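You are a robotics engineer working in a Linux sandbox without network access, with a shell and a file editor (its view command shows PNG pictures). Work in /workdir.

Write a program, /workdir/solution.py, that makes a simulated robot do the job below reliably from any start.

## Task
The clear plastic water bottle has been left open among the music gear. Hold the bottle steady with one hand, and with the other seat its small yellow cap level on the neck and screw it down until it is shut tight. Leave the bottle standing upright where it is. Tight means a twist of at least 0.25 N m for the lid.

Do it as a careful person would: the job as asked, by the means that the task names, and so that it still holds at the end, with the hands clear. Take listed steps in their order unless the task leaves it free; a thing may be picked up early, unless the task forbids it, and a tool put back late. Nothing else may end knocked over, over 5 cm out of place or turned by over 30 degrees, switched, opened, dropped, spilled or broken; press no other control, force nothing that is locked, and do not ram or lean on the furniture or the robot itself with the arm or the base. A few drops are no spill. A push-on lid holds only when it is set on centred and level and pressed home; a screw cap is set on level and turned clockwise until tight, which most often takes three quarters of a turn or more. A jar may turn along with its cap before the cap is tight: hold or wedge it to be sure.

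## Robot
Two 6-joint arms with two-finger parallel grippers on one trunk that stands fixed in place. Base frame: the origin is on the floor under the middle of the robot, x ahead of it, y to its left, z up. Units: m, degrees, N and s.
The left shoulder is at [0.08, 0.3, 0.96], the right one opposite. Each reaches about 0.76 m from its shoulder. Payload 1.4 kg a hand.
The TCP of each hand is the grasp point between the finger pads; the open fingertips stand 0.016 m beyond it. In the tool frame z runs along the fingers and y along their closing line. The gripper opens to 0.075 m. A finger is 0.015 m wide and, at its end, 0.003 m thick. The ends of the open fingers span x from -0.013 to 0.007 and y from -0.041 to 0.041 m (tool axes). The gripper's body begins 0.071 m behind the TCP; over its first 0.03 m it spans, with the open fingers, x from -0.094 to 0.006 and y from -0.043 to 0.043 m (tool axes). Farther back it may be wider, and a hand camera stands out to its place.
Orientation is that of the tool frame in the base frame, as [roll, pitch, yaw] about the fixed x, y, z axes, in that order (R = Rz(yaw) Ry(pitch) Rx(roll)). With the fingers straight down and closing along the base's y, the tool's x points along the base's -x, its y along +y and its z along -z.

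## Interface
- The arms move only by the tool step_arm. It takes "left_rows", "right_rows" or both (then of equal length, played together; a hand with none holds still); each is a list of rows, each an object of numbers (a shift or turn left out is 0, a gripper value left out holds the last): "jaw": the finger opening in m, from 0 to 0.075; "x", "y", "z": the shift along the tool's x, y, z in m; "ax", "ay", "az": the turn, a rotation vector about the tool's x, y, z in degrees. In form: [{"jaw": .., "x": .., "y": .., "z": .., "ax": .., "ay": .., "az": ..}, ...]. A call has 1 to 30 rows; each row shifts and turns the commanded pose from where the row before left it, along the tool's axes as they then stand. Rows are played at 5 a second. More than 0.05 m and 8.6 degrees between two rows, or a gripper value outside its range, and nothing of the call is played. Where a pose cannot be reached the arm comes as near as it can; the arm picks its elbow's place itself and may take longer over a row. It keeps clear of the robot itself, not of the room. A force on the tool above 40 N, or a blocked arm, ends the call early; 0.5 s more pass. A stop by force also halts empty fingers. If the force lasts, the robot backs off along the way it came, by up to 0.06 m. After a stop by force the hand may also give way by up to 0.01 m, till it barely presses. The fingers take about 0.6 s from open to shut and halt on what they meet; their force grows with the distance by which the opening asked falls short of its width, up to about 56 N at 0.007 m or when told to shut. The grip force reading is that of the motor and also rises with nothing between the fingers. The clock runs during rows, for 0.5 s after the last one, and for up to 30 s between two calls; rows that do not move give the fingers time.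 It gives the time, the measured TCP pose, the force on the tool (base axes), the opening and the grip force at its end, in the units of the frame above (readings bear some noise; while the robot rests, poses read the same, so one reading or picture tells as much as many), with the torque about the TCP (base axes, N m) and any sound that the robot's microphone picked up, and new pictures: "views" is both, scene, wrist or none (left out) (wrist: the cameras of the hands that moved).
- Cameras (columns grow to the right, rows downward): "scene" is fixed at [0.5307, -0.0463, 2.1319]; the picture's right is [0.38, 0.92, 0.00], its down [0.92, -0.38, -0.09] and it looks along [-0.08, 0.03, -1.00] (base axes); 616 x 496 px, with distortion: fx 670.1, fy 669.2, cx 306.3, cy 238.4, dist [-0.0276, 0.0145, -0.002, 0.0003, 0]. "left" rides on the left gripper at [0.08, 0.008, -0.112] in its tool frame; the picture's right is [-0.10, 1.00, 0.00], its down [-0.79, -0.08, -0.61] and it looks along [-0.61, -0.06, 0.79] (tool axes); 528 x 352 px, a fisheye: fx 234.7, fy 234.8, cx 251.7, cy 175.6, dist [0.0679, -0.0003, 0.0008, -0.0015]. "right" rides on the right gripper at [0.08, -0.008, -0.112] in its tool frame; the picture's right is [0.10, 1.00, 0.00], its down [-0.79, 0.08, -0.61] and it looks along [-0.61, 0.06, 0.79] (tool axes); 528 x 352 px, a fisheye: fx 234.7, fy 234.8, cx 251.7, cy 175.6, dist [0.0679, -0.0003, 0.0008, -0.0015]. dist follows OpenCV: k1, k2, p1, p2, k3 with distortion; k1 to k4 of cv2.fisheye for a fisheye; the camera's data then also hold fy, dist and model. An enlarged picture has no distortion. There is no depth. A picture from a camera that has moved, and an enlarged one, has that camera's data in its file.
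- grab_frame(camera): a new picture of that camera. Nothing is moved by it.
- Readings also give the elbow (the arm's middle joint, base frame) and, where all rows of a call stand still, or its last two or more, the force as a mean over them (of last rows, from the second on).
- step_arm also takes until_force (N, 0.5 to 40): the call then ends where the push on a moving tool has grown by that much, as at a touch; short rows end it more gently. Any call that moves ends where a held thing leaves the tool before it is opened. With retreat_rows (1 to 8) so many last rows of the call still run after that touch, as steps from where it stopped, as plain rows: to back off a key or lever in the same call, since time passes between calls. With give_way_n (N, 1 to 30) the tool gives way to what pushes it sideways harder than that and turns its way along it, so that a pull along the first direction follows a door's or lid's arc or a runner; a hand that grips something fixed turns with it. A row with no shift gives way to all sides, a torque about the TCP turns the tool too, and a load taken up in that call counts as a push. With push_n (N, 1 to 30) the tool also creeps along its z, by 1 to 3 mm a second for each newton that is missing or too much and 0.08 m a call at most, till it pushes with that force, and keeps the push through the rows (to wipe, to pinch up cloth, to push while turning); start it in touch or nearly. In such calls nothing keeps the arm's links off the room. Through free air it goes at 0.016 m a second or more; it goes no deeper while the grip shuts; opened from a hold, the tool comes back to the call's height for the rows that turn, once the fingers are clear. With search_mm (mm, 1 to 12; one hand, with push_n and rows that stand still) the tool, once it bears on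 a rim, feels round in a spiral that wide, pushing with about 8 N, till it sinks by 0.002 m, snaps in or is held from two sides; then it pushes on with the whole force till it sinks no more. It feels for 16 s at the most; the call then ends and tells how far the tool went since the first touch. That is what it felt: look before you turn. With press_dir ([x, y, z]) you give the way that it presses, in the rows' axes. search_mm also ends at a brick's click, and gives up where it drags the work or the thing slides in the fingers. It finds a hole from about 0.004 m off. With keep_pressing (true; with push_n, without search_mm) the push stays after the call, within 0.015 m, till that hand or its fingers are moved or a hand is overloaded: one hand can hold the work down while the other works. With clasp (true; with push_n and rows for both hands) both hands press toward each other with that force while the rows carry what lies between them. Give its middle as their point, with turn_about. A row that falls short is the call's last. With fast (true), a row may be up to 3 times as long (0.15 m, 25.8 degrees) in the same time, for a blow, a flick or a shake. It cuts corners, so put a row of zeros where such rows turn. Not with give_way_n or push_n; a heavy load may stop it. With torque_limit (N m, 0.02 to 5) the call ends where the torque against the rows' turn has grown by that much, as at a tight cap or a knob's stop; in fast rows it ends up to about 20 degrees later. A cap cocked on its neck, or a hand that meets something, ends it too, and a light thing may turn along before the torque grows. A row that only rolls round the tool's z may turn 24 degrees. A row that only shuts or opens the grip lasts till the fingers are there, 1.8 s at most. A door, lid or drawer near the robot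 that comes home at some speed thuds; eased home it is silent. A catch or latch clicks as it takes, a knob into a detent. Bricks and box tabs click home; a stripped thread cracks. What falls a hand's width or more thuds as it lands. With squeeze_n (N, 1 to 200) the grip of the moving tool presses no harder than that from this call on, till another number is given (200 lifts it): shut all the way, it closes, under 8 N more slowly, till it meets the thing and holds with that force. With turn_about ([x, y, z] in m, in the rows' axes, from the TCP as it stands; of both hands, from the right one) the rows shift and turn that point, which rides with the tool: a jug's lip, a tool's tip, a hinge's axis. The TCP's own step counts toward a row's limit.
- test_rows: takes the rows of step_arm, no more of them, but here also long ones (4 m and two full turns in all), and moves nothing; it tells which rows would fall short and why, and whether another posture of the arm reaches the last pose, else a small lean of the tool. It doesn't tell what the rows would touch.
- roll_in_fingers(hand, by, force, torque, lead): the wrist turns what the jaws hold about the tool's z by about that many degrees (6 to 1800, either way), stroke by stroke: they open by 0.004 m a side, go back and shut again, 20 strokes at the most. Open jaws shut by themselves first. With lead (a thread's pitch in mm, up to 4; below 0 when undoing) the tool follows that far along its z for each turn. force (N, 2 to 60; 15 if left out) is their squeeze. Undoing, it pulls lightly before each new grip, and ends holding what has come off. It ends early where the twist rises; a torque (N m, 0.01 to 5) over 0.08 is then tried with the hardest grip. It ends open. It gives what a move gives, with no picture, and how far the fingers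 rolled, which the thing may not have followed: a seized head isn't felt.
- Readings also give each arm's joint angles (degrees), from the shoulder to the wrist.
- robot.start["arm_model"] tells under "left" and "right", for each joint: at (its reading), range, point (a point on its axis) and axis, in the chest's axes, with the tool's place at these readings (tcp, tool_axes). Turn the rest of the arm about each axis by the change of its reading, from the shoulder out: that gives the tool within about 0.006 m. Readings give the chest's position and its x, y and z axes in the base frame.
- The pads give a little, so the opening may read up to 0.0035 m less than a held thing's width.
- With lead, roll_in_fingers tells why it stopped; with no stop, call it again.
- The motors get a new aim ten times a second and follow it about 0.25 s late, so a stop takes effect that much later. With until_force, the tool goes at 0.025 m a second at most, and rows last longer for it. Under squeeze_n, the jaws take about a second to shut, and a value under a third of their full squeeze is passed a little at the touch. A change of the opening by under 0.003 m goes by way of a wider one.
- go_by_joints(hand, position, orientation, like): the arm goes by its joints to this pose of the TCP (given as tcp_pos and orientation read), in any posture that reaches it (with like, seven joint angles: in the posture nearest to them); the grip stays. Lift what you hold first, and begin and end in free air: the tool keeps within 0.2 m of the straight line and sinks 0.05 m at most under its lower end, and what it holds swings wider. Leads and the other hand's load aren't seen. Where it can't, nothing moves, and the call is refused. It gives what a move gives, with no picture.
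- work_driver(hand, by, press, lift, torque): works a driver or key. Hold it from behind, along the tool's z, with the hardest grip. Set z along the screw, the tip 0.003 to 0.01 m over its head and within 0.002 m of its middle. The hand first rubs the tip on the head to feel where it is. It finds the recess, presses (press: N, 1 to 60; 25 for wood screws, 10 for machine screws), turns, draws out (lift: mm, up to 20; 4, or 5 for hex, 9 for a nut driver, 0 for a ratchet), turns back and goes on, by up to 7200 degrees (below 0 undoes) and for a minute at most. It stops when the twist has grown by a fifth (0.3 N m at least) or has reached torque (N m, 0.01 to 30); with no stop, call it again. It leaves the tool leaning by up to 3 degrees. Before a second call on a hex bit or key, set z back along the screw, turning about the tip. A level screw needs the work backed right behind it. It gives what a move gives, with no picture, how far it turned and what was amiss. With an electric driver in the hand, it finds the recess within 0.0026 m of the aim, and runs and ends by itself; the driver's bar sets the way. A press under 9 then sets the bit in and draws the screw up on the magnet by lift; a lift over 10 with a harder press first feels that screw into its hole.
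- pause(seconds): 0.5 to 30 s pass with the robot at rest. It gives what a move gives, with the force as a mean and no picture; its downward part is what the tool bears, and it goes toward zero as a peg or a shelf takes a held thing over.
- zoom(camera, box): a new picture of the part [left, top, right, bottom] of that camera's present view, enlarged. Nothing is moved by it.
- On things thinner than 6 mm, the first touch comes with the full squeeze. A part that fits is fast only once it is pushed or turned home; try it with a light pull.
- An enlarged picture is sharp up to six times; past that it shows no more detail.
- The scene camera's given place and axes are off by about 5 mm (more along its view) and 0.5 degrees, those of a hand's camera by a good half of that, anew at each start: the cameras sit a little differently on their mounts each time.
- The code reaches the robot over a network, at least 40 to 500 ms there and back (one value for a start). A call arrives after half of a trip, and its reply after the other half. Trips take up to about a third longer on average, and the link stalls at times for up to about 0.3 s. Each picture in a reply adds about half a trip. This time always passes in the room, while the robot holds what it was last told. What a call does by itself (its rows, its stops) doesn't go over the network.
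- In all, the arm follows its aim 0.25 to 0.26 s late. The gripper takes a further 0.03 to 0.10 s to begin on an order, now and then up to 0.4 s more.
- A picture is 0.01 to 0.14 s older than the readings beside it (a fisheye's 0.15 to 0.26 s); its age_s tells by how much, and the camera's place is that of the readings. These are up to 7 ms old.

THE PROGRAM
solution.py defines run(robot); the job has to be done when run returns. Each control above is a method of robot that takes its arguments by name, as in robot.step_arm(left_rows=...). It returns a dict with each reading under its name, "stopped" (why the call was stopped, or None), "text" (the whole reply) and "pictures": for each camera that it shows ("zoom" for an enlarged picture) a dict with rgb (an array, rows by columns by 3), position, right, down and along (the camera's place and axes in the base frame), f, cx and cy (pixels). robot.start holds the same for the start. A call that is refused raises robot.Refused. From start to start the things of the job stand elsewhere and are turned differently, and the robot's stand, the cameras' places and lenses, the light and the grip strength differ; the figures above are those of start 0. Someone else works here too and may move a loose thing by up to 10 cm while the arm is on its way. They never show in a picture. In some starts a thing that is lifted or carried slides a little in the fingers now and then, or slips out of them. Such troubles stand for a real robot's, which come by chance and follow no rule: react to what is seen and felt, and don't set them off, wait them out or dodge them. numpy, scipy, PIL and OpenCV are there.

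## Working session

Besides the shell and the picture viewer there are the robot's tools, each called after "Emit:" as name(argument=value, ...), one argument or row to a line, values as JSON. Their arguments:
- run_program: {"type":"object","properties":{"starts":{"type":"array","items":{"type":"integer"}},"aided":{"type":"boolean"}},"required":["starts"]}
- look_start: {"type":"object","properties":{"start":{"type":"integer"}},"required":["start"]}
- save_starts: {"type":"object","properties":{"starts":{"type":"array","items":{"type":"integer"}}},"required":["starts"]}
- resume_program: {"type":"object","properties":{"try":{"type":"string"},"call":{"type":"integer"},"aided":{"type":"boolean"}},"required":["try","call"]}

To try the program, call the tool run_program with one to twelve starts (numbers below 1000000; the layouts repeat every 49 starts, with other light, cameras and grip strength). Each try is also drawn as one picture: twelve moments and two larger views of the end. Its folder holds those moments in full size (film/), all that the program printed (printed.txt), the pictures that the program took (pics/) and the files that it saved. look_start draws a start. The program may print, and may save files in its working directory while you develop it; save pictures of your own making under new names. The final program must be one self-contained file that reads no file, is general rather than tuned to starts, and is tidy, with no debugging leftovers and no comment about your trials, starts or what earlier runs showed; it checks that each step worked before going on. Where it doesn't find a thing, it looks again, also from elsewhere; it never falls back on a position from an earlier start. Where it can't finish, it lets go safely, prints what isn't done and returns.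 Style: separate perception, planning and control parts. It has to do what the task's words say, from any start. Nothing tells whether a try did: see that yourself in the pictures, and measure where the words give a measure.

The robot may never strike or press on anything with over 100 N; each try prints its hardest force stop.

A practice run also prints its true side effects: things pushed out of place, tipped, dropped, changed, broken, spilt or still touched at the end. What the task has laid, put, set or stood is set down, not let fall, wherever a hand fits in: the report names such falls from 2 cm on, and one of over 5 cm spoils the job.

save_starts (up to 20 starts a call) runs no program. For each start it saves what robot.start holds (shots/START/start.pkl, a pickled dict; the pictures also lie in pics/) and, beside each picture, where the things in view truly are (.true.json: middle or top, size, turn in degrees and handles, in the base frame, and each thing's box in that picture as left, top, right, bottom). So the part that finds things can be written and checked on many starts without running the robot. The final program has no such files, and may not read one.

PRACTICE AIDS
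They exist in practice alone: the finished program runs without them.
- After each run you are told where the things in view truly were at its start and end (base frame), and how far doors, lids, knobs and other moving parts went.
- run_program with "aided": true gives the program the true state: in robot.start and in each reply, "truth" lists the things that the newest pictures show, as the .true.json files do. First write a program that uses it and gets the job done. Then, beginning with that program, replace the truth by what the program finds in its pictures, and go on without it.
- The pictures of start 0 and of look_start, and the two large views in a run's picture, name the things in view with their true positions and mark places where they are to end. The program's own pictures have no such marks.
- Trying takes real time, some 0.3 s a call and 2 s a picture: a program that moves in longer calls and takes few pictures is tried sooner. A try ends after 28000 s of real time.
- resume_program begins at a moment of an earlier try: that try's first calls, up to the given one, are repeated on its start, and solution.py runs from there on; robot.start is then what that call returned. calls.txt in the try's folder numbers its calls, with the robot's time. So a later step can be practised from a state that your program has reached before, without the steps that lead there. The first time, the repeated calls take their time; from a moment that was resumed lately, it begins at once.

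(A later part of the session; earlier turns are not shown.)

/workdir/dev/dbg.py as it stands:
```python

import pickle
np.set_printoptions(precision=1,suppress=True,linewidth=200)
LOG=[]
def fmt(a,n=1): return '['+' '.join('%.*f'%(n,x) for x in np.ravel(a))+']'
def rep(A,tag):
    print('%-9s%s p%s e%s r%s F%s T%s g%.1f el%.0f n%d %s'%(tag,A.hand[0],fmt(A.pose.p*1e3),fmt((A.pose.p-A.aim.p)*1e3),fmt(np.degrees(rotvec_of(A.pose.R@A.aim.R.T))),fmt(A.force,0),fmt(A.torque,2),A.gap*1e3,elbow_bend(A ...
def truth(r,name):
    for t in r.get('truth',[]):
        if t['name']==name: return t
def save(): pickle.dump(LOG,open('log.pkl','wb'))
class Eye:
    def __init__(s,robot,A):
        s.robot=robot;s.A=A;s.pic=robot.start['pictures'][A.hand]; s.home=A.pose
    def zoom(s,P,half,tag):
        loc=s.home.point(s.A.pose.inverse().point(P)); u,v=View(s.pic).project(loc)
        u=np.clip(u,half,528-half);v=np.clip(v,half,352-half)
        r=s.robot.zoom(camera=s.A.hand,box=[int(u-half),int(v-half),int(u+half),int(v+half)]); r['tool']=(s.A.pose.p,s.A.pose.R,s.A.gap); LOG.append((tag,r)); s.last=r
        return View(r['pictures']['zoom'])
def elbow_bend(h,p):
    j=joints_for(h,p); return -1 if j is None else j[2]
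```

```bash
cd /workdir && ls . src dev && cat dev/build.sh && cat src/a_head.py src/b_percep.py
```

```text
.:
dev
pics
runs
shots
solution.py
src
start0

dev:
build.sh
dbg.py
e1.py
e10.py
e11.py
e2.py
e3.py
e4.py
e5.py
e6.py
e7.py
e8.py
e9.py
feat.py
fingers.py
kin.py
last.sh
lay.py
lib0.py
m1.png
m2.png
mont.py
reach.py
rect.py
show.py
summ.py
t.png
t_fit.py
t_plan.py
t_search.py
tile.py

src:
a_head.py
b_percep.py
c_kin.py
d_plan.py
e_ctrl.py
#!/bin/bash
cd /workdir; cat src/[a-e]*.py dev/dbg.py dev/$1 > solution.py
"""Screw the yellow cap onto the water bottle: one hand holds the bottle, the other caps it."""
from dataclasses import dataclass
from functools import cached_property, partial

import cv2
import numpy as np
from scipy import ndimage
from scipy.spatial.transform import Rotation

UP = np.array([0.0, 0.0, 1.0])
HANDS = ("left", "right")

# Sizes in m. Heights on the bottle count from its foot, those on the cap from its open rim.
TABLE_Z = 0.75
BOTTLE_RADIUS = 0.032
LABEL_RADIUS, LABEL_LOW, LABEL_HIGH = 0.0316, 0.0654, 0.114
RING_RADIUS, RING_LOW, RING_HIGH = 0.0155, 0.198, 0.2023
LIP_HEIGHT = 0.213
CAP_RADIUS, CAP_HEIGHT = 0.016, 0.013
CAP_PROFILE = ((0.0156, 0.0), (0.0159, 0.0006), (0.0156, 0.0105), (0.0150, 0.0122), (0.0138, 0.0130))
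SEARCH_X, SEARCH_Y = (0.25, 0.85), (-0.35, 0.35)
# A finger's outline from its back round the tip to its pad: tool x, y beyond the pad's face, and z.
FINGER_CORNERS = np.array([[6.8, 17.6, -37.7], [6.2, 7.5, -12.3], [6.0, 2.65, 15.8], [4.9, 0.2, 15.6],
                           [-5.0, 0.0, 15.2], [-17.6, 0.0, 1.0], [-48.0, 2.1, -32.7]]) / 1000


# ---------------------------------------------------------------- geometry

def unit(v):
    return v / np.linalg.norm(v, axis=-1, keepdims=True)


def turn(rotvec):
    return Rotation.from_rotvec(rotvec).as_matrix()


def rotvec_of(matrix):
    return Rotation.from_matrix(matrix).as_rotvec()


def turn_between(a, b):
    """The shortest turn that takes direction a to direction b."""
    axis = np.cross(a, b)
    size = np.linalg.norm(axis)
    return np.eye(3) if size < 1e-9 else turn(axis / size * np.arctan2(size, a @ b))


def angle_between(a, b):
    return np.degrees(np.arctan2(np.linalg.norm(np.cross(a, b)), a @ b))


def heading(azimuth):
    return np.array([np.cos(np.radians(azimuth)), np.sin(np.radians(azimuth)), 0.0])


def azimuth_of(v):
    return np.degrees(np.arctan2(v[1], v[0]))


def tool_axes(azimuth, lean):
    """Tool axes with a level closing line and the fingers leaning from the plumb line toward the azimuth."""
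    ahead, s, c = heading(azimuth), np.sin(np.radians(lean)), np.cos(np.radians(lean))
    return np.column_stack([-c * ahead - s * UP, heading(azimuth + 90), s * ahead - c * UP])


@dataclass
class Pose:
    """A place and a set of axes."""
    p: np.ndarray
    R: np.ndarray

    def __matmul__(self, other):
        return Pose(self.point(other.p), self.R @ other.R)

    def point(self, local):
        return self.p + np.asarray(local) @ self.R.T

    def inverse(self):
        return Pose(-self.R.T @ self.p, self.R.T)

    def moved(self, shift):
        return Pose(self.p + shift, self.R)

    def toward(self, other, share):
        return Pose(self.p + share * (other.p - self.p), turn(share * rotvec_of(other.R @ self.R.T)) @ self.R)

    def gap_to(self, other):
        """Distance in m and angle in degrees."""
        return np.linalg.norm(other.p - self.p), np.degrees(np.linalg.norm(rotvec_of(other.R @ self.R.T)))

    @property
    def axis(self):
        return self.R[:, 2]


def line(start, end, stride, swing):
    """Poses from one to the other, at most stride (m) and swing (degrees) apart, without the first."""
    distance, angle = start.gap_to(end)
    count = max(1, int(np.ceil(max(distance / stride, angle / swing))))
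    return [start.toward(end, (i + 1) / count) for i in range(count)]


def upright(place, axis=UP):
    """The pose of a round thing with this foot and axis."""
    return Pose(np.array(place, float), turn_between(UP, axis))


# ---------------------------------------------------------------- perception: pictures

class View:
    """A picture with its camera."""

    def __init__(self, picture, offset=0.0):
        self.rgb = picture["rgb"].astype(np.float32)
        self.eye = np.array(picture["position"], float) + offset
        self.axes = np.array([picture["right"], picture["down"], picture["along"]], float)
        self.focal = np.array([picture["f"], picture.get("fy", picture["f"])])
        self.middle = np.array([picture["cx"], picture["cy"]])
        self.dist = picture.get("dist")
        self.fisheye = picture.get("model") == "fisheye"
        self.size = np.array(self.rgb.shape[1::-1])

    def project(self, points):
        x, y, z = np.moveaxis((np.asarray(points) - self.eye) @ self.axes.T, -1, 0)
        if self.fisheye:
            r = np.maximum(np.hypot(x, y), 1e-9)
            t = np.minimum(np.arctan2(r, z), 1.5)
            gain = t * np.polyval([*self.dist[::-1], 1.0], t * t) / r
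            x, y = x * gain, y * gain
        else:
            x, y = x / np.maximum(z, 1e-3), y / np.maximum(z, 1e-3)
            if self.dist is not None:
                k1, k2, p1, p2, k3 = self.dist
                r2 = np.minimum(x * x + y * y, 3.0)
                gain = np.polyval([k3, k2, k1, 1.0], r2)
                x, y = (x * gain + 2 * p1 * x * y + p2 * (r2 + 2 * x * x),
                        y * gain + 2 * p2 * x * y + p1 * (r2 + 2 * y * y))
        return np.stack([x, y], -1) * self.focal + self.middle

    def shows(self, pixels, border=2):
        return np.all((pixels >= border) & (pixels <= self.size - 1 - border), axis=-1)

    def scale(self, point):
        """Pixels per metre across the line of sight at this point."""
        across = unit(np.cross(point - self.eye, self.axes[1]))
        return np.linalg.norm(self.project(point + 1e-3 * across) - self.project(point)) / 1e-3

    @cached_property
    def smooth(self):
        return cv2.GaussianBlur(self.rgb, (0, 0), 1.0 if self.dist is None else 0.6)

    @cached_property
    def hues(self):
        """How yellow, how green and how bright each pixel is, on a logarithmic scale."""
        red, green, blue = np.moveaxis(np.log(self.smooth + 4.0), -1, 0)
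        bright = np.log(self.smooth.mean(axis=2) + 6.0)
        return np.dstack([1.5 * green - blue - 0.5 * red, green - red, bright])


def sample(image, pixels):
    """Values of an image between its pixels; the pixels come as rows by columns by 2."""
    pixels = np.asarray(pixels, np.float32)
    return cv2.remap(image, pixels[..., 0], pixels[..., 1], cv2.INTER_LINEAR, borderMode=cv2.BORDER_REPLICATE)


# ---------------------------------------------------------------- perception: outlines of the things

# How much an edge is told by the end of yellow, of green, of brightness, and by a step in brightness either way.
YELLOW, GREEN, DARK = (3.3, 0.0, 0.0, 0.0), (0.0, 6.0, 0.0, 0.0), (0.0, 0.0, -2.0, 0.0)
SHADE, YELLOW_OR_SHADE = (0.0, 0.0, 0.0, 2.0), (1.2, 0.0, 0.0, 2.0)


@dataclass
class Edge:
    """Points of an outline in its thing's frame, with their outward normals in the picture."""
    points: np.ndarray
    normals: np.ndarray
    colour: tuple
    width: float


def arc(view, pose, radius, height, half_angle, count):
    """Points on a circle round the thing's axis, centred on the side that faces the camera."""
    eye = pose.inverse().point(view.eye)
    angles = np.arctan2(eye[1], eye[0]) + np.radians(np.linspace(-half_angle, half_angle, count))
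    return np.column_stack([radius * np.cos(angles), radius * np.sin(angles), np.full(count, height)])


def edge_along(view, pose, points, outward, colour, width):
    pixels = view.project(pose.point(points))
    normals = unit(np.gradient(pixels, axis=0)[:, ::-1] * [1, -1])
    side = np.sum(normals * (view.project(pose.point(points + 1e-3 * outward)) - pixels))
    return Edge(points, normals * np.sign(side), colour, width)


def silhouette(view, pose, profile, count, colour, width):
    """The outline of a convex thing that is given by the radii and heights of its profile."""
    points = np.vstack([arc(view, pose, r, h, 178, 90) for r, h in profile])
    pixels = view.project(pose.point(points))
    hull = cv2.convexHull(pixels.astype(np.float32), returnPoints=False)[:, 0]
    hull = np.append(hull, hull[0])
    run = np.append(0, np.cumsum(np.linalg.norm(np.diff(pixels[hull], axis=0), axis=1)))
    stations = (np.arange(count) + 0.5) * run[-1] / count

    def at(values, where):
        return np.column_stack([np.interp(where % run[-1], run, column) for column in values[hull].T])

    step = 0.004 * run[-1]
    normals = unit(at(pixels, stations + step) - at(pixels, stations - step))[:, ::-1] * [1, -1]
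    side = np.sum(normals * (at(pixels, stations) - pixels.mean(axis=0)))
    return Edge(at(points, stations), normals * np.sign(side), colour, width)


def cap_outline(view, pose):
    return [silhouette(view, pose, CAP_PROFILE, 120, YELLOW, 0.003)]


def held_cap_outline(view, pose):
    """Between the fingers, the cap's top and flanks mirror their surroundings and lose their colour."""
    return [silhouette(view, pose, CAP_PROFILE, 140, YELLOW_OR_SHADE, 0.0012)]


def ring_outline(view, pose):
    """The yellow ring below the bottle's thread, seen from above or from the side."""
    whole = silhouette(view, pose, ((RING_RADIUS, RING_LOW), (RING_RADIUS, RING_HIGH - 0.0003)), 130, YELLOW, 0.0015)
    sight = unit(pose.inverse().point(view.eye) - RING_HIGH * UP)
    if sight[2] > 0.8:
        return [whole]
    facing = whole.points[:, :2] @ unit(sight[:2]) / RING_RADIUS
    clear = (facing > -0.35) & ((whole.points[:, 2] < RING_HIGH - 0.0005) | (facing < 0.1))
    top = arc(view, pose, RING_RADIUS - 0.0006 * (sight[2] > 0), RING_HIGH, 60, 24)
    return [Edge(whole.points[clear], whole.normals[clear], YELLOW, 0.0015),
            edge_along(view, pose, top, UP, YELLOW, 0.0015)]


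def bottle_outline(view, pose):
    """The label's green borders and the ring, seen from the side at the label's height."""
    def border(radius, height, half_angle, count, outward, colour):
        return edge_along(view, pose, arc(view, pose, radius, height, half_angle, count), outward, colour, 0.0014)

    edges = [border(LABEL_RADIUS, LABEL_HIGH, 72, 36, UP, GREEN),
             border(LABEL_RADIUS, LABEL_LOW, 72, 36, -UP, GREEN),
             border(RING_RADIUS, RING_HIGH, 80, 36, UP, YELLOW)]
    reach = np.linalg.norm(pose.inverse().point(view.eye)[:2])
    for flank in arc(view, pose, LABEL_RADIUS, 0.0, np.degrees(np.arccos(min(LABEL_RADIUS / reach, 1.0))), 2):
        line = flank + np.outer(np.linspace(LABEL_LOW + 0.001, LABEL_HIGH - 0.001, 24), UP)
        edges.append(edge_along(view, pose, line, unit(flank), SHADE, 0.0014))
    return edges


def finger_outline(view, pose, gap):
    """The two dark fingers as the hand's own camera sees them."""
    edges = []
    for side in (1, -1):
        corners = (FINGER_CORNERS + [0.0, gap / 2, 0.0]) * [1, side, 1]
        for a, b, count in zip(corners, corners[1:], (15, 18, 3, 6, 9, 12)):
            line = np.linspace(a, b, count + 2)[1:-1]
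            edges.append(edge_along(view, pose, line, unit(line.mean(axis=0) - corners[1:6].mean(axis=0)), DARK, 0.0012))
    return edges


# ---------------------------------------------------------------- perception: fitting an outline

@dataclass
class Fit:
    pose: Pose
    support: float


def contrast(view, edge, pixels, normals, step):
    """How clearly the edge's colour ends at each pixel, as a share of a clear edge."""
    drop = sample(view.hues, pixels - step * normals) - sample(view.hues, pixels + step * normals)
    return drop @ np.array(edge.colour[:3], np.float32) + edge.colour[3] * np.abs(drop[..., 2])


def slide(view, outline, pose, pivot, reach):
    """Try the outline at places across the line of sight; return the best score and its pose."""
    centre = pose.point(pivot)
    sight = unit(centre - view.eye)
    across = unit(np.cross(sight, view.axes[1]))
    edges = outline(view, pose)
    pitch = 0.7 * min(edge.width for edge in edges)
    steps = np.arange(-reach, reach + pitch, pitch)
    shifts = np.stack(np.meshgrid(steps, steps), -1).reshape(-1, 2) @ np.array([across, np.cross(sight, across)])
    scores = 0.0
    for edge in edges:
        pixels = view.project(pose.point(edge.points[::3]) + shifts[:, None])
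        clear = contrast(view, edge, pixels, edge.normals[::3], 0.6 * edge.width * view.scale(centre))
        scores = scores + (np.tanh(clear) * view.shows(pixels)).sum(axis=1)
    return scores.max(), pose.moved(shifts[scores.argmax()])


def find_edges(view, edge, pixels, reach, fine):
    """Where the edge lies along each normal, in pixels, and how clear it is."""
    steps = np.arange(-reach, reach + 0.25, 0.5)
    line = pixels[:, None] + steps[None, :, None] * edge.normals[:, None]
    normals = edge.normals[:, None]
    clear = contrast(view, edge, line, normals, 2.0 if view.dist is None else 1.0)
    response = np.maximum(clear, 0)
    if fine:
        change = np.linalg.norm(sample(view.smooth, line - normals) - sample(view.smooth, line + normals), axis=-1)
        response = change * np.minimum(response, 0.3)
    response = ndimage.gaussian_filter1d(response, 1.0, axis=1)
    peak = np.clip((response * np.exp(-0.4 * (steps / reach) ** 2)).argmax(axis=1), 1, len(steps) - 2)
    rows = np.arange(len(peak))
    low, mid, high = (response[rows, peak + k] for k in (-1, 0, 1))
    offset = steps[peak] + 0.5 * np.clip((high - low) / np.maximum(2 * (2 * mid - low - high), 1e-9), -1, 1)
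    return offset, np.clip(clear[rows, peak] * 2.0, 0, 1) * view.shows(pixels, 4)


def nudged(pose, pivot, step):
    """The pose shifted by step[:3] and tilted about its pivot by step[3:]."""
    R = pose.R @ turn([step[3], step[4], 0.0])
    return Pose(pose.point(pivot) + step[:3] - R @ pivot, R)


def refine(view, outline, pose, pivot, spread, tilt, prior=None):
    """Pull the outline onto the picture's edges, holding it near the prior by spread (m) and tilt (degrees)."""
    prior = pose if prior is None else prior
    stiffness = 1.0 / np.append(np.broadcast_to(spread, 3), np.radians([tilt, tilt]))
    scale = view.scale(pose.point(pivot))
    least = 3.0 if view.dist is None else 2.0
    for stage, reach in enumerate((0.002, 0.0015, 0.001, 0.0006, 0.0004, 0.0003, 0.0003)):
        reach = max(reach * scale, least)
        edges = outline(view, pose)
        points = np.vstack([edge.points for edge in edges])
        normals = np.vstack([edge.normals for edge in edges])
        pixels = view.project(pose.point(points))
        found = [find_edges(view, edge, view.project(pose.point(edge.points)), reach, stage > 3) for edge in edges]
        offsets, clear = (np.concatenate(part) for part in zip(*found))
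        slopes = np.column_stack([np.sum((view.project(nudged(pose, pivot, 1e-4 * d).point(points)) - pixels) * normals, 1)
                                  for d in np.eye(5)]) / 1e-4
        back = np.append(prior.point(pivot) - pose.point(pivot), (pose.R.T @ np.cross(pose.axis, prior.axis))[:2])
        step = np.zeros(5)
        for width in np.geomspace(reach, max(reach / 4, 0.7), 5):
            weights = clear / (1 + ((offsets - slopes @ step) / width) ** 2) ** 2 / (2 * width) ** 2
            step = np.linalg.solve(slopes.T @ (weights[:, None] * slopes) + np.diag(stiffness ** 2),
                                   slopes.T @ (weights * offsets) + stiffness ** 2 * back)
        pose = nudged(pose, pivot, step)
    return Fit(pose, float(np.mean(clear * (np.abs(offsets - slopes @ step) < max(0.00025 * scale, 1.2)))))


def fit_outline(view, outline, prior, height, reach, depth, tilt):
    """Find a thing within reach (m) across the view, depth (m) along it and tilt (degrees) of its prior pose."""
    pivot = height * UP
    sight = unit(prior.point(pivot) - view.eye)
    stride = 0.04 * np.linalg.norm(prior.point(pivot) - view.eye)
    depths = np.linspace(-depth, depth, 2 * int(np.ceil(depth / stride)) + 1)
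    tilts = [(0, 0)] if tilt < 2 else [(0, 0), *(np.radians(0.6 * tilt) * heading(a)[:2] for a in range(0, 360, 60))]
    trials = [slide(view, outline, nudged(prior, pivot, np.append(d * sight, t)), pivot, reach)
              for d in depths for t in tilts]
    trials.sort(key=lambda trial: -trial[0])
    fits = [refine(view, outline, pose, pivot, max(reach, depth), tilt, prior) for _, pose in trials[:6]]
    return max(fits, key=lambda fit: fit.support)



# ---------------------------------------------------------------- perception: searching a wide picture

def yellow_spots(view, height, width, count):
    """Places at this height over the desk where the view shows yellow things of up to this width, clearest first."""
    pitch = 0.0015
    x, y = np.meshgrid(np.arange(*SEARCH_X, pitch), np.arange(*SEARCH_Y, pitch), indexing="ij")
    places = np.stack([x, y, np.full_like(x, TABLE_Z + height)], -1)
    pixels = view.project(places)
    seen = view.shows(pixels)
    if not seen.any():
        return places[seen]
    yellow = sample(view.hues, pixels)[..., 0] * seen
    disc = cv2.getStructuringElement(cv2.MORPH_ELLIPSE, (int(width / pitch) | 1,) * 2)
    ground = np.maximum(cv2.morphologyEx(yellow, cv2.MORPH_OPEN, disc), np.percentile(yellow[seen], 80))
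    score = ndimage.gaussian_filter(np.clip(yellow - ground - 0.1, 0, 0.7), 0.012 / pitch)
    peaks = (score == ndimage.maximum_filter(score, 21)) & (score > 0.003)
    return places[peaks][np.argsort(-score[peaks])[:count]]


def at_height(view, point, z, across, along):
    """Move a seen point to its known height, by the shares that errors across and along the sight may have in it."""
    sight = unit(point - view.eye)
    way = across ** 2 * UP + (along ** 2 - across ** 2) * sight[2] * sight
    return point + way * (z - point[2]) / way[2]
```

```bash
cd /workdir && cat src/c_kin.py src/d_plan.py
```

```text
# ---------------------------------------------------------------- planning: the arm's model

BASES = {"left": np.array([0.06, 0.3, 0.96]), "right": np.array([0.06, -0.3, 0.96])}
SHOULDER_OUT, UPPER_ARM, FOREARM, WRIST_LINK = 0.02, 0.264, 0.2523, 0.0739
WRIST_TO_TCP = np.array([0.044, 0.0, 0.1663])
# The joints, in degrees: swing, shoulder, elbow bend, wrist pitch, wrist yaw, roll.
JOINT_LOW = np.array([-140.0, -85.0, 0.0, -70.0, -85.0, -115.0])
JOINT_HIGH = np.array([140.0, 115.0, 158.0, 99.0, 85.0, 115.0])


def arm_chain(hand, joints):
    """The places of the elbow and of the wrist's pitch joint, and the tool's pose."""
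    swing, shoulder, elbow, pitch, yaw, roll = np.radians(joints)
    out = heading(joints[0])
    angles = np.cumsum([shoulder, elbow, pitch])
    links = np.array([UPPER_ARM, FOREARM, WRIST_LINK])[:, None] * (np.outer(np.sin(angles), out) + np.outer(np.cos(angles), UP))
    places = BASES[hand] + SHOULDER_OUT * out + np.cumsum(links, axis=0)
    R = turn(swing * UP) @ Rotation.from_euler("YXZ", [angles[2], yaw, roll]).as_matrix()
    return places[0], places[1], Pose(places[2] + R @ WRIST_TO_TCP, R)


def joints_for(hand, pose):
    """The joint angles for a tool pose, or None if it lies beyond the arm's length."""
    wrist = pose.p - pose.R @ WRIST_TO_TCP - BASES[hand]
    swing = np.arctan2(wrist[1], wrist[0])
    c, s = np.cos(swing), np.sin(swing)
    R = np.array([[c, s, 0], [-s, c, 0], [0, 0, 1]]) @ pose.R
    slope = np.arctan2(R[0, 2], R[2, 2]) % (2 * np.pi)
    out = np.hypot(*wrist[:2]) - SHOULDER_OUT - WRIST_LINK * np.sin(slope)
    up = wrist[2] - WRIST_LINK * np.cos(slope)
    cosine = (out ** 2 + up ** 2 - UPPER_ARM ** 2 - FOREARM ** 2) / (2 * UPPER_ARM * FOREARM)
    if abs(cosine) > 1:
        return None
    elbow = np.arccos(cosine)
    shoulder = np.arctan2(out, up) - np.arctan2(FOREARM * np.sin(elbow), UPPER_ARM + FOREARM * cosine)
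    return np.degrees([swing, shoulder, elbow, slope - shoulder - elbow, -np.arcsin(R[1, 2]), np.arctan2(R[1, 0], R[1, 1])])


def slack(hand, pose):
    """How far, in m, a tool pose lies inside what the arm can do; below 0 it lies outside."""
    joints = joints_for(hand, pose)
    if joints is None:
        return -0.05
    to_stretch = (UPPER_ARM + FOREARM) * (1 - np.cos(np.radians(joints[2]) / 2))
    to_stops = np.delete(np.append(joints - JOINT_LOW, JOINT_HIGH - joints), 2).min()
    return float(min(to_stretch - 0.003, 0.003 * to_stops))


# ---------------------------------------------------------------- planning: poses and room

TIP = np.array([0.0065, 0.0, 0.016])
TIP_OVER_RIM = 0.0028
PINCH_OPENING, WIDE_OPENING = 0.044, 0.075
HOLD_LEAN, HOLD_HEIGHT, HOLD_RUN_UP = 80.0, 0.1, 0.06
LOOK_LIFT, SLIDE_LIFT = 0.032, 0.01
TRAVEL_Z = TABLE_Z + LIP_HEIGHT + 0.07
AMPLE, ENOUGH, SCANT = 0.03, 0.012, -0.012
HANDS_APART, LONGEST_STROKE = 52.0, 70.0


def other(hand):
    return HANDS[1 - HANDS.index(hand)]


def side_of(hand):
    return 1 if hand == "left" else -1


def natural_azimuth(hand, place):
    return azimuth_of(place - BASES[hand])


def lookout_pose(hand, post):
    """Poses high over the desk and out of the other arm's way; the first is also the hand's place of rest."""
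    x, y, azimuth, lean = ((0.36, 0.25, 45, 30), (0.5, 0.27, 75, 22), (0.32, 0.14, 20, 22), (0.45, 0.2, 0, 8))[post]
    return Pose(np.array([x, side_of(hand) * y, TRAVEL_Z + 0.04]), tool_axes(-side_of(hand) * azimuth, lean))


@dataclass
class Pinch:
    """A way to pinch the cap by its flanks. A bank tips the hand sideways; a short pinch ends before the cap's axis."""
    hand: str
    azimuth: float
    lean: float
    bank: float = 0.0
    short: float = -0.001

    def pose(self, cap, lift=0.0):
        ahead = heading(self.azimuth)
        R = cap.R @ turn(np.radians(self.bank) * ahead) @ tool_axes(self.azimuth, self.lean)
        height = lift + TIP_OVER_RIM + 0.00022 * abs(self.bank)
        return Pose(cap.point(height * UP - self.short * ahead) - R @ TIP, R)


def hold_pose(bottle, azimuth, back=0.0, lift=0.0):
    """The tool's pose for holding the bottle by its label, or behind and above that."""
    return bottle @ Pose((HOLD_HEIGHT + lift) * UP + (0.002 - back) * heading(azimuth), tool_axes(azimuth, HOLD_LEAN))


def hand_balls():
    """Balls that cover a hand that is open for the cap: rows of x, y, z and radius in the tool frame."""
    side = PINCH_OPENING / 2
    half = [(0.0, side, 0.012, 0.004), (0.0, side, -0.012, 0.008), (-0.02, side, -0.012, 0.008)]
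    half += [(x, side + 0.008, -0.038, 0.010) for x in (-0.003, -0.02, -0.04)]
    half += [(x, side + 0.018, -0.062, 0.012) for x in (-0.006, -0.025, -0.044, -0.06)]
    half += [(x, 0.03, -0.086, 0.015) for x in (-0.008, -0.03, -0.055, -0.08)]
    middle = [(-0.044, 0.0, -0.12, 0.035), (-0.044, 0.0, -0.166, 0.04), (-0.1, 0.0, -0.166, 0.035),
              (0.03, 0.0, -0.12, 0.022), (0.082, 0.0, -0.115, 0.028)]
    return np.array(half + middle + [(x, -y, z, r) for x, y, z, r in half])


HAND_BALLS = hand_balls()


def bottle_room(hand, pose, foot):
    """The least distance between the bottle and a pinching hand with its forearm."""
    balls = np.column_stack([pose.point(HAND_BALLS[:, :3]), HAND_BALLS[:, 3]])
    joints = joints_for(hand, pose)
    if joints is not None:
        elbow, wrist, _ = arm_chain(hand, joints)
        balls = np.vstack([balls, np.column_stack([np.linspace(elbow, wrist, 9), np.full(9, 0.038)])])
    out, up = np.hypot(*(balls[:, :2] - foot[:2]).T), balls[:, 2] - foot[2]
    gaps = [np.hypot(np.maximum(out - radius, 0), np.maximum(up - height, 0))
            for radius, height in ((BOTTLE_RADIUS, 0.15), (0.026, 0.175), (0.018, LIP_HEIGHT))]
    return float(np.min(np.min(gaps, axis=0) - balls[:, 3]))


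def margin(hand, pose, foot):
    """The lesser of the arm's slack and of its room beside the bottle."""
    reach = slack(hand, pose)
    return reach if reach < SCANT else min(reach, bottle_room(hand, pose, foot))


# ---------------------------------------------------------------- planning: choices

def best_of(choices, worth):
    """The worth of the best choice, and that choice."""
    return max(((worth(choice), choice) for choice in choices), key=lambda pair: pair[0], default=(-1.0, None))


def best_pinch(pinches, cap, foot):
    def worth(pinch):
        sideways = abs(pinch.azimuth - natural_azimuth(pinch.hand, cap.p))
        liking = 0.00002 * sideways + 0.0001 * abs(pinch.lean - 50) + 0.0002 * abs(pinch.bank)
        return min(margin(pinch.hand, pinch.pose(cap), foot), AMPLE) - liking

    return best_of(pinches, worth)


def azimuths(hand, place, step):
    return natural_azimuth(hand, place) + np.arange(-60, 61, step)


def plan_hold(hand, foot):
    """The azimuth from which this hand takes the bottle, well to its own side."""
    natural, bottle = natural_azimuth(hand, foot), upright(foot)

    def worth(azimuth):
        poses = [hold_pose(bottle, azimuth, back) for back in (0.0, HOLD_RUN_UP)]
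        return min(*(slack(hand, pose) for pose in poses), AMPLE) - 0.0001 * abs(side_of(hand) * (natural - azimuth) - 20)

    return best_of(natural - side_of(hand) * np.arange(0, 51, 5), worth)


def stroke_range(hand, neck, lean, hold_azimuth, least=0.008):
    """The first and the last azimuth of a clockwise stroke round a cap on the neck, or None."""
    free = [azimuth for azimuth in azimuths(hand, neck.p, 2.5)
            if side_of(hand) * (hold_azimuth - azimuth) >= HANDS_APART
            and slack(hand, Pinch(hand, azimuth, lean).pose(neck, LIP_HEIGHT)) >= least]
    free.sort(key=lambda azimuth: abs(azimuth - natural_azimuth(hand, neck.p)))
    free = free[:int(LONGEST_STROKE / 2.5) + 1]
    return (max(free), min(free)) if free else None


def capping_margin(hand, lean, foot):
    """How well this hand can put a cap on the bottle while the other one holds it."""
    over_neck = Pinch(hand, natural_azimuth(hand, foot), lean).pose(upright(foot), LIP_HEIGHT + 0.012)
    return min(slack(hand, over_neck), plan_hold(other(hand), foot)[0] + ENOUGH)


def able_hands(foot):
    """The hands and leans that can cap the bottle: those that do so easily, or else the best one."""
    ways = {(hand, lean): capping_margin(hand, lean, foot) for hand in HANDS for lean in (45.0, 50.0, 54.0)}
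    best = max(ways.values())
    return [way for way, worth in ways.items() if worth >= max(min(best, ENOUGH + 0.003), -0.003)]


def plan_pick(cap, foot, able, step=5):
    """The best level pinch by a hand that can go on to cap the bottle."""
    return best_pinch([Pinch(hand, azimuth, lean) for hand, lean in able for azimuth in azimuths(hand, cap.p, step)], cap, foot)


def plan_shift(cap, foot, able, is_clear):
    """Where the cap is hard to get at: any pinch that holds it, and a clear spot where a good pinch is easy."""
    worth, pinch = best_pinch([Pinch(hand, azimuth, 54.5, bank, 0.004) for hand in HANDS for bank in (-12, 0, 12)
                               for azimuth in azimuths(hand, cap.p, 2.5)], cap, foot)
    if worth < SCANT:
        return None, None

    def gain(spot):
        way = np.linspace(cap.p, spot, 9)[1:]
        if not is_clear(way):
            return -1.0
        margins = [margin(pinch.hand, pinch.pose(upright(place), SLIDE_LIFT), foot) for place in way]
        if min(margins) < min(worth - 0.002, ENOUGH) or margins[-1] < min(worth + 0.004, ENOUGH):
            return -1.0
        return min(plan_pick(upright(spot), foot, able, 10)[0], 0.024) - 0.03 * np.linalg.norm(spot - cap.p)

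    spots = [cap.p + far * heading(azimuth) for far in (0.035, 0.06, 0.085, 0.11, 0.135) for azimuth in range(0, 360, 15)]
    worth_there, spot = best_of(spots, gain)
    return (pinch, spot) if worth_there > -1.0 else (None, None)


def plan_approach(pinch, cap, foot):
    """A pose at travelling height and one just over the cap; the line between them keeps off the bottle."""
    ahead, aside = heading(pinch.azimuth), heading(pinch.azimuth + 90)

    def nearby(pose, backs, sides):
        return [pose.moved(side * aside - back * ahead) for back in backs for side in sides]

    def worth(pose, origin, way):
        reach = min(slack(pinch.hand, pose), 0.02) + 0.02
        room = min(bottle_room(pinch.hand, step, foot) for step in way)
        return min(reach, room, 0.04) - 0.05 * np.hypot(*(pose.p - origin.p)[:2])

    over = pinch.pose(cap, LOOK_LIFT + 0.008)
    _, low = best_of(nearby(over, (0.0, 0.012, 0.025), np.linspace(-0.03, 0.03, 7)), lambda pose: worth(pose, over, [pose]))
    above = low.moved((TRAVEL_Z - low.p[2]) * UP)
    _, high = best_of(nearby(above, (0.0, 0.03, 0.06, 0.09, 0.12), np.linspace(-0.06, 0.06, 5)),
                      lambda pose: worth(pose, above, line(low, pose, 0.04, 90)))
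    return high, low
```

```bash
cd /workdir && cat src/e_ctrl.py dev/dbg.py dev/e11.py
```

```text
# ---------------------------------------------------------------- control: one arm

JOINT_PLAY = np.array([0.17, 0.7, 0.3, 0.15, 0.15, 0.2])


class Trouble(Exception):
    """A step did not work."""


class Arm:
    """One arm: its readings, the pose that it was last told, and its moves."""

    def __init__(self, robot, hand):
        self.robot, self.hand = robot, hand
        self.read(robot.start)
        self.aim = self.pose

    def read(self, reply):
        R = Rotation.from_euler("xyz", reply[self.hand + "_orientation"], degrees=True).as_matrix()
        self.pose = Pose(np.array(reply[self.hand + "_tcp_pos"], float), R)
        self.gap = reply[self.hand + "_finger_gap"]
        self.force = np.array(reply[self.hand + "_contact_force"], float)
        self.torque = np.array(reply[self.hand + "_torque"], float)
        self.reply = reply

    def play(self, poses, jaw=None, **options):
        """Play one row for each pose. Return why the arm stopped early, or None."""
        for first in range(0, len(poses), 30):
            rows, last = [], self.aim
            for pose in poses[first:first + 30]:
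                step = last.inverse() @ pose
                values = [*step.p, *np.degrees(rotvec_of(step.R))]
                rows.append(dict(zip(("x", "y", "z", "ax", "ay", "az"), map(float, values))))
                last = pose
            if jaw is not None:
                rows[0]["jaw"] = float(jaw)
            reply = self.robot.step_arm(**{self.hand + "_rows": rows}, **options)
            self.read(reply)
            self.aim = self.pose if reply["stopped"] else last
            if reply["stopped"]:
                return reply["stopped"]
        return None

    def trace(self, path, jaw=None, press=0.0):
        """Lead the reading along a path: each joint is told to run ahead by the play that its friction gives it."""
        before, told = joints_for(self.hand, self.pose), joints_for(self.hand, self.aim)
        lead = np.zeros(6) if before is None or told is None else np.clip(told - before, -JOINT_PLAY, JOINT_PLAY)
        aims = [self.aim]
        for pose in path:
            joints = joints_for(self.hand, pose)
            if joints is not None and before is not None:
                lead = np.clip(lead + 3.0 * (joints - before), -0.85 * JOINT_PLAY, 0.85 * JOINT_PLAY)
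                pose = arm_chain(self.hand, joints + lead)[2]
            aims += line(aims[-1], pose.moved(-press * UP), 0.045, 8.0)
            before = joints
        return self.play(aims[1:] + aims[-1:], jaw)

    def move(self, target, stride=0.03, jaw=None):
        return self.trace(line(self.pose, target, stride, 7.0), jaw)

    def grip(self, jaw, squeeze=None):
        self.play([self.aim], jaw, **({} if squeeze is None else {"squeeze_n": squeeze}))

    def settle(self, target, across=0.001, height=0.002, angle=1.0):
        """Creep until the reading lies on the target."""
        wanted = joints_for(self.hand, target)
        for i in range(10):
            self.count = i
            miss = target.p - self.pose.p
            if np.hypot(*miss[:2]) < across and abs(miss[2]) < height and self.pose.gap_to(target)[1] < angle:
                return True
            now, told = joints_for(self.hand, self.pose), joints_for(self.hand, self.aim)
            if wanted is None or now is None or told is None:
                return False
            error = wanted - now
            way = np.sign(error)
            slack = np.maximum(0.8 * JOINT_PLAY - way * (told - now), 0) * (np.abs(error) > 0.25 * JOINT_PLAY)
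            aim = arm_chain(self.hand, told + 0.7 * error + way * slack)[2]
            self.play(line(self.aim, aim, 0.01, 5.0) + [aim])
        return False


# ---------------------------------------------------------------- control: the cameras

class Camera:
    """The fixed camera, or the one that rides on an arm."""

    def __init__(self, robot, name, arm=None):
        self.robot, self.name, self.arm = robot, name, arm
        self.first_view = View(robot.start["pictures"][name])
        self.first_pose = arm.pose if arm else None
        self.mount_error, self.mount_support = np.zeros(3), 0.0

    def offset(self):
        return -self.arm.pose.R @ self.mount_error if self.arm else 0.0

    def wide(self):
        return View(self.robot.grab_frame(camera=self.name)["pictures"][self.name], self.offset())

    def close_up(self, point, radius):
        """An enlarged picture of a ball round the point, or None if that is out of view."""
        view = self.first_view
        if self.arm:
            point = self.first_pose.point(self.arm.pose.inverse().point(point) + self.mount_error)
        pixel = view.project(point)
        if (point - view.eye) @ view.axes[2] < 0.03 or not view.shows(pixel, 0):
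            return None
        half = np.clip(radius * view.scale(point), view.size[0] / 12, view.size[1] / 2 - 1)
        pixel = np.clip(pixel, half, view.size - 1 - half)
        box = [int(round(value)) for value in (*(pixel - half), *(pixel + half))]
        self.last = self.robot.zoom(camera=self.name, box=box)
        return View(self.last["pictures"]["zoom"], self.offset())

    def calibrate(self):
        """Learn from the fingers how far the camera sits off its stated place."""
        tool = self.arm.pose
        view = self.close_up(tool.p, 0.055)
        fit = fit_outline(view, partial(finger_outline, gap=self.arm.gap), tool, 0.0, 0.012, 0.01, 0.3)
        if fit.support > self.mount_support:
            self.mount_error, self.mount_support = self.mount_error + tool.inverse().point(fit.pose.p), fit.support

import pickle
np.set_printoptions(precision=1,suppress=True,linewidth=200)
LOG=[]
def fmt(a,n=1): return '['+' '.join('%.*f'%(n,x) for x in np.ravel(a))+']'
def rep(A,tag):
    print('%-9s%s p%s e%s r%s F%s T%s g%.1f el%.0f n%d %s'%(tag,A.hand[0],fmt(A.pose.p*1e3),fmt((A.pose.p-A.aim.p)*1e3),fmt(np.degrees(rotvec_of(A.pose.R@A.aim.R.T))),fmt(A.force,0),fmt(A.torque,2),A.gap*1e3,elbow_bend(A.hand,A.pose),getattr(A,'count',0),(A.reply['stopped'] or '')[:150]))
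def truth(r,name):
    for t in r.get('truth',[]):
        if t['name']==name: return t
def save(): pickle.dump(LOG,open('log.pkl','wb'))
class Eye:
    def __init__(s,robot,A):
        s.robot=robot;s.A=A;s.pic=robot.start['pictures'][A.hand]; s.home=A.pose
    def zoom(s,P,half,tag):
        loc=s.home.point(s.A.pose.inverse().point(P)); u,v=View(s.pic).project(loc)
        u=np.clip(u,half,528-half);v=np.clip(v,half,352-half)
        r=s.robot.zoom(camera=s.A.hand,box=[int(u-half),int(v-half),int(u+half),int(v+half)]); r['tool']=(s.A.pose.p,s.A.pose.R,s.A.gap); LOG.append((tag,r)); s.last=r
        return View(r['pictures']['zoom'])
def elbow_bend(h,p):
    j=joints_for(h,p); return -1 if j is None else j[2]
def run(robot):
  try: go(robot)
  finally: save()
def touch_pose(cap,az,lean,up=0):
    R=cap.R@tool_axes(az,lean); return Pose(cap.point((CAP_HEIGHT+up)*UP-.002*heading(az))-R@TIP,R)
def go(robot):
    st=robot.start; LOG.append(('start',st))
    B=np.array(truth(st,'water bottle')['centre']); t=truth(st,'lid'); C=np.array(t['centre']); B[2]=C[2]=0.75
    h='right' if B[1]>0 else 'left'; sg=-1 if h=='right' else 1
    A=Arm(robot,h); cam=Camera(robot,h,A)
    A.move(A.pose.moved(.1*UP),.045); A.move(Pose(np.array([.38,sg*.27,1.10]),tool_axes(0,62)),.045,jaw=.055); cam.calibrate(); print(cam.mount_support,cam.mount_error)
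    az=natural_azimuth(h,C)-sg*15; hd=heading(az); side=heading(az+sg*90); lean=55
    T=touch_pose(upright(C),az,lean); print('ease',ease(h,T))
    A.move(T.moved(.27*UP-.09*hd+.02*side),jaw=0); rep(A,'hover'); A.move(T.moved(.04*UP-.02*hd+.015*side),.02); rep(A,'look')
    def see(tag,prior,reach=.02):
        v=cam.close_up(prior.point(.01*UP),.03); LOG.append((tag,cam.last)); f=fit_outline(v,cap_outline,prior,.006,reach,reach*.7,5)
        t=truth(cam.last,'lid'); b=truth(cam.last,'water bottle')
        print(tag,'%.2f'%f.support,fmt(f.pose.p*1e3),fmt(np.degrees(f.pose.axis[:2])),'in tool',fmt(A.pose.inverse().point(f.pose.point(.013*UP))*1e3),t and (t['centre'],t['tilt']),b and b['centre']); return upright(f.pose.p,f.pose.axis)
    cap=see('look',upright(C+.01*UP))
    A.move(touch_pose(cap,az,lean,.012),.01); rep(A,'near'); cap=see('near',cap,.006)
    T=touch_pose(cap,az,lean); A.move(T,.004); rep(A,'touch'); see('touch',cap,.006)
    A.trace([T],press=.008); rep(A,'press'); see('press',cap,.006)
    way=unit(side*.8-hd*.6)
    for i in (1,2,3,4):
        A.trace(line(T.moved(way*.02*(i-1)),T.moved(way*.02*i),.004,5),press=.008); rep(A,'drag'); see('drag%d'%i,cap.moved(way*.02*i),.01)
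    A.move(A.pose.moved(.03*UP),.01); see('up',cap.moved(way*.08),.02)
```

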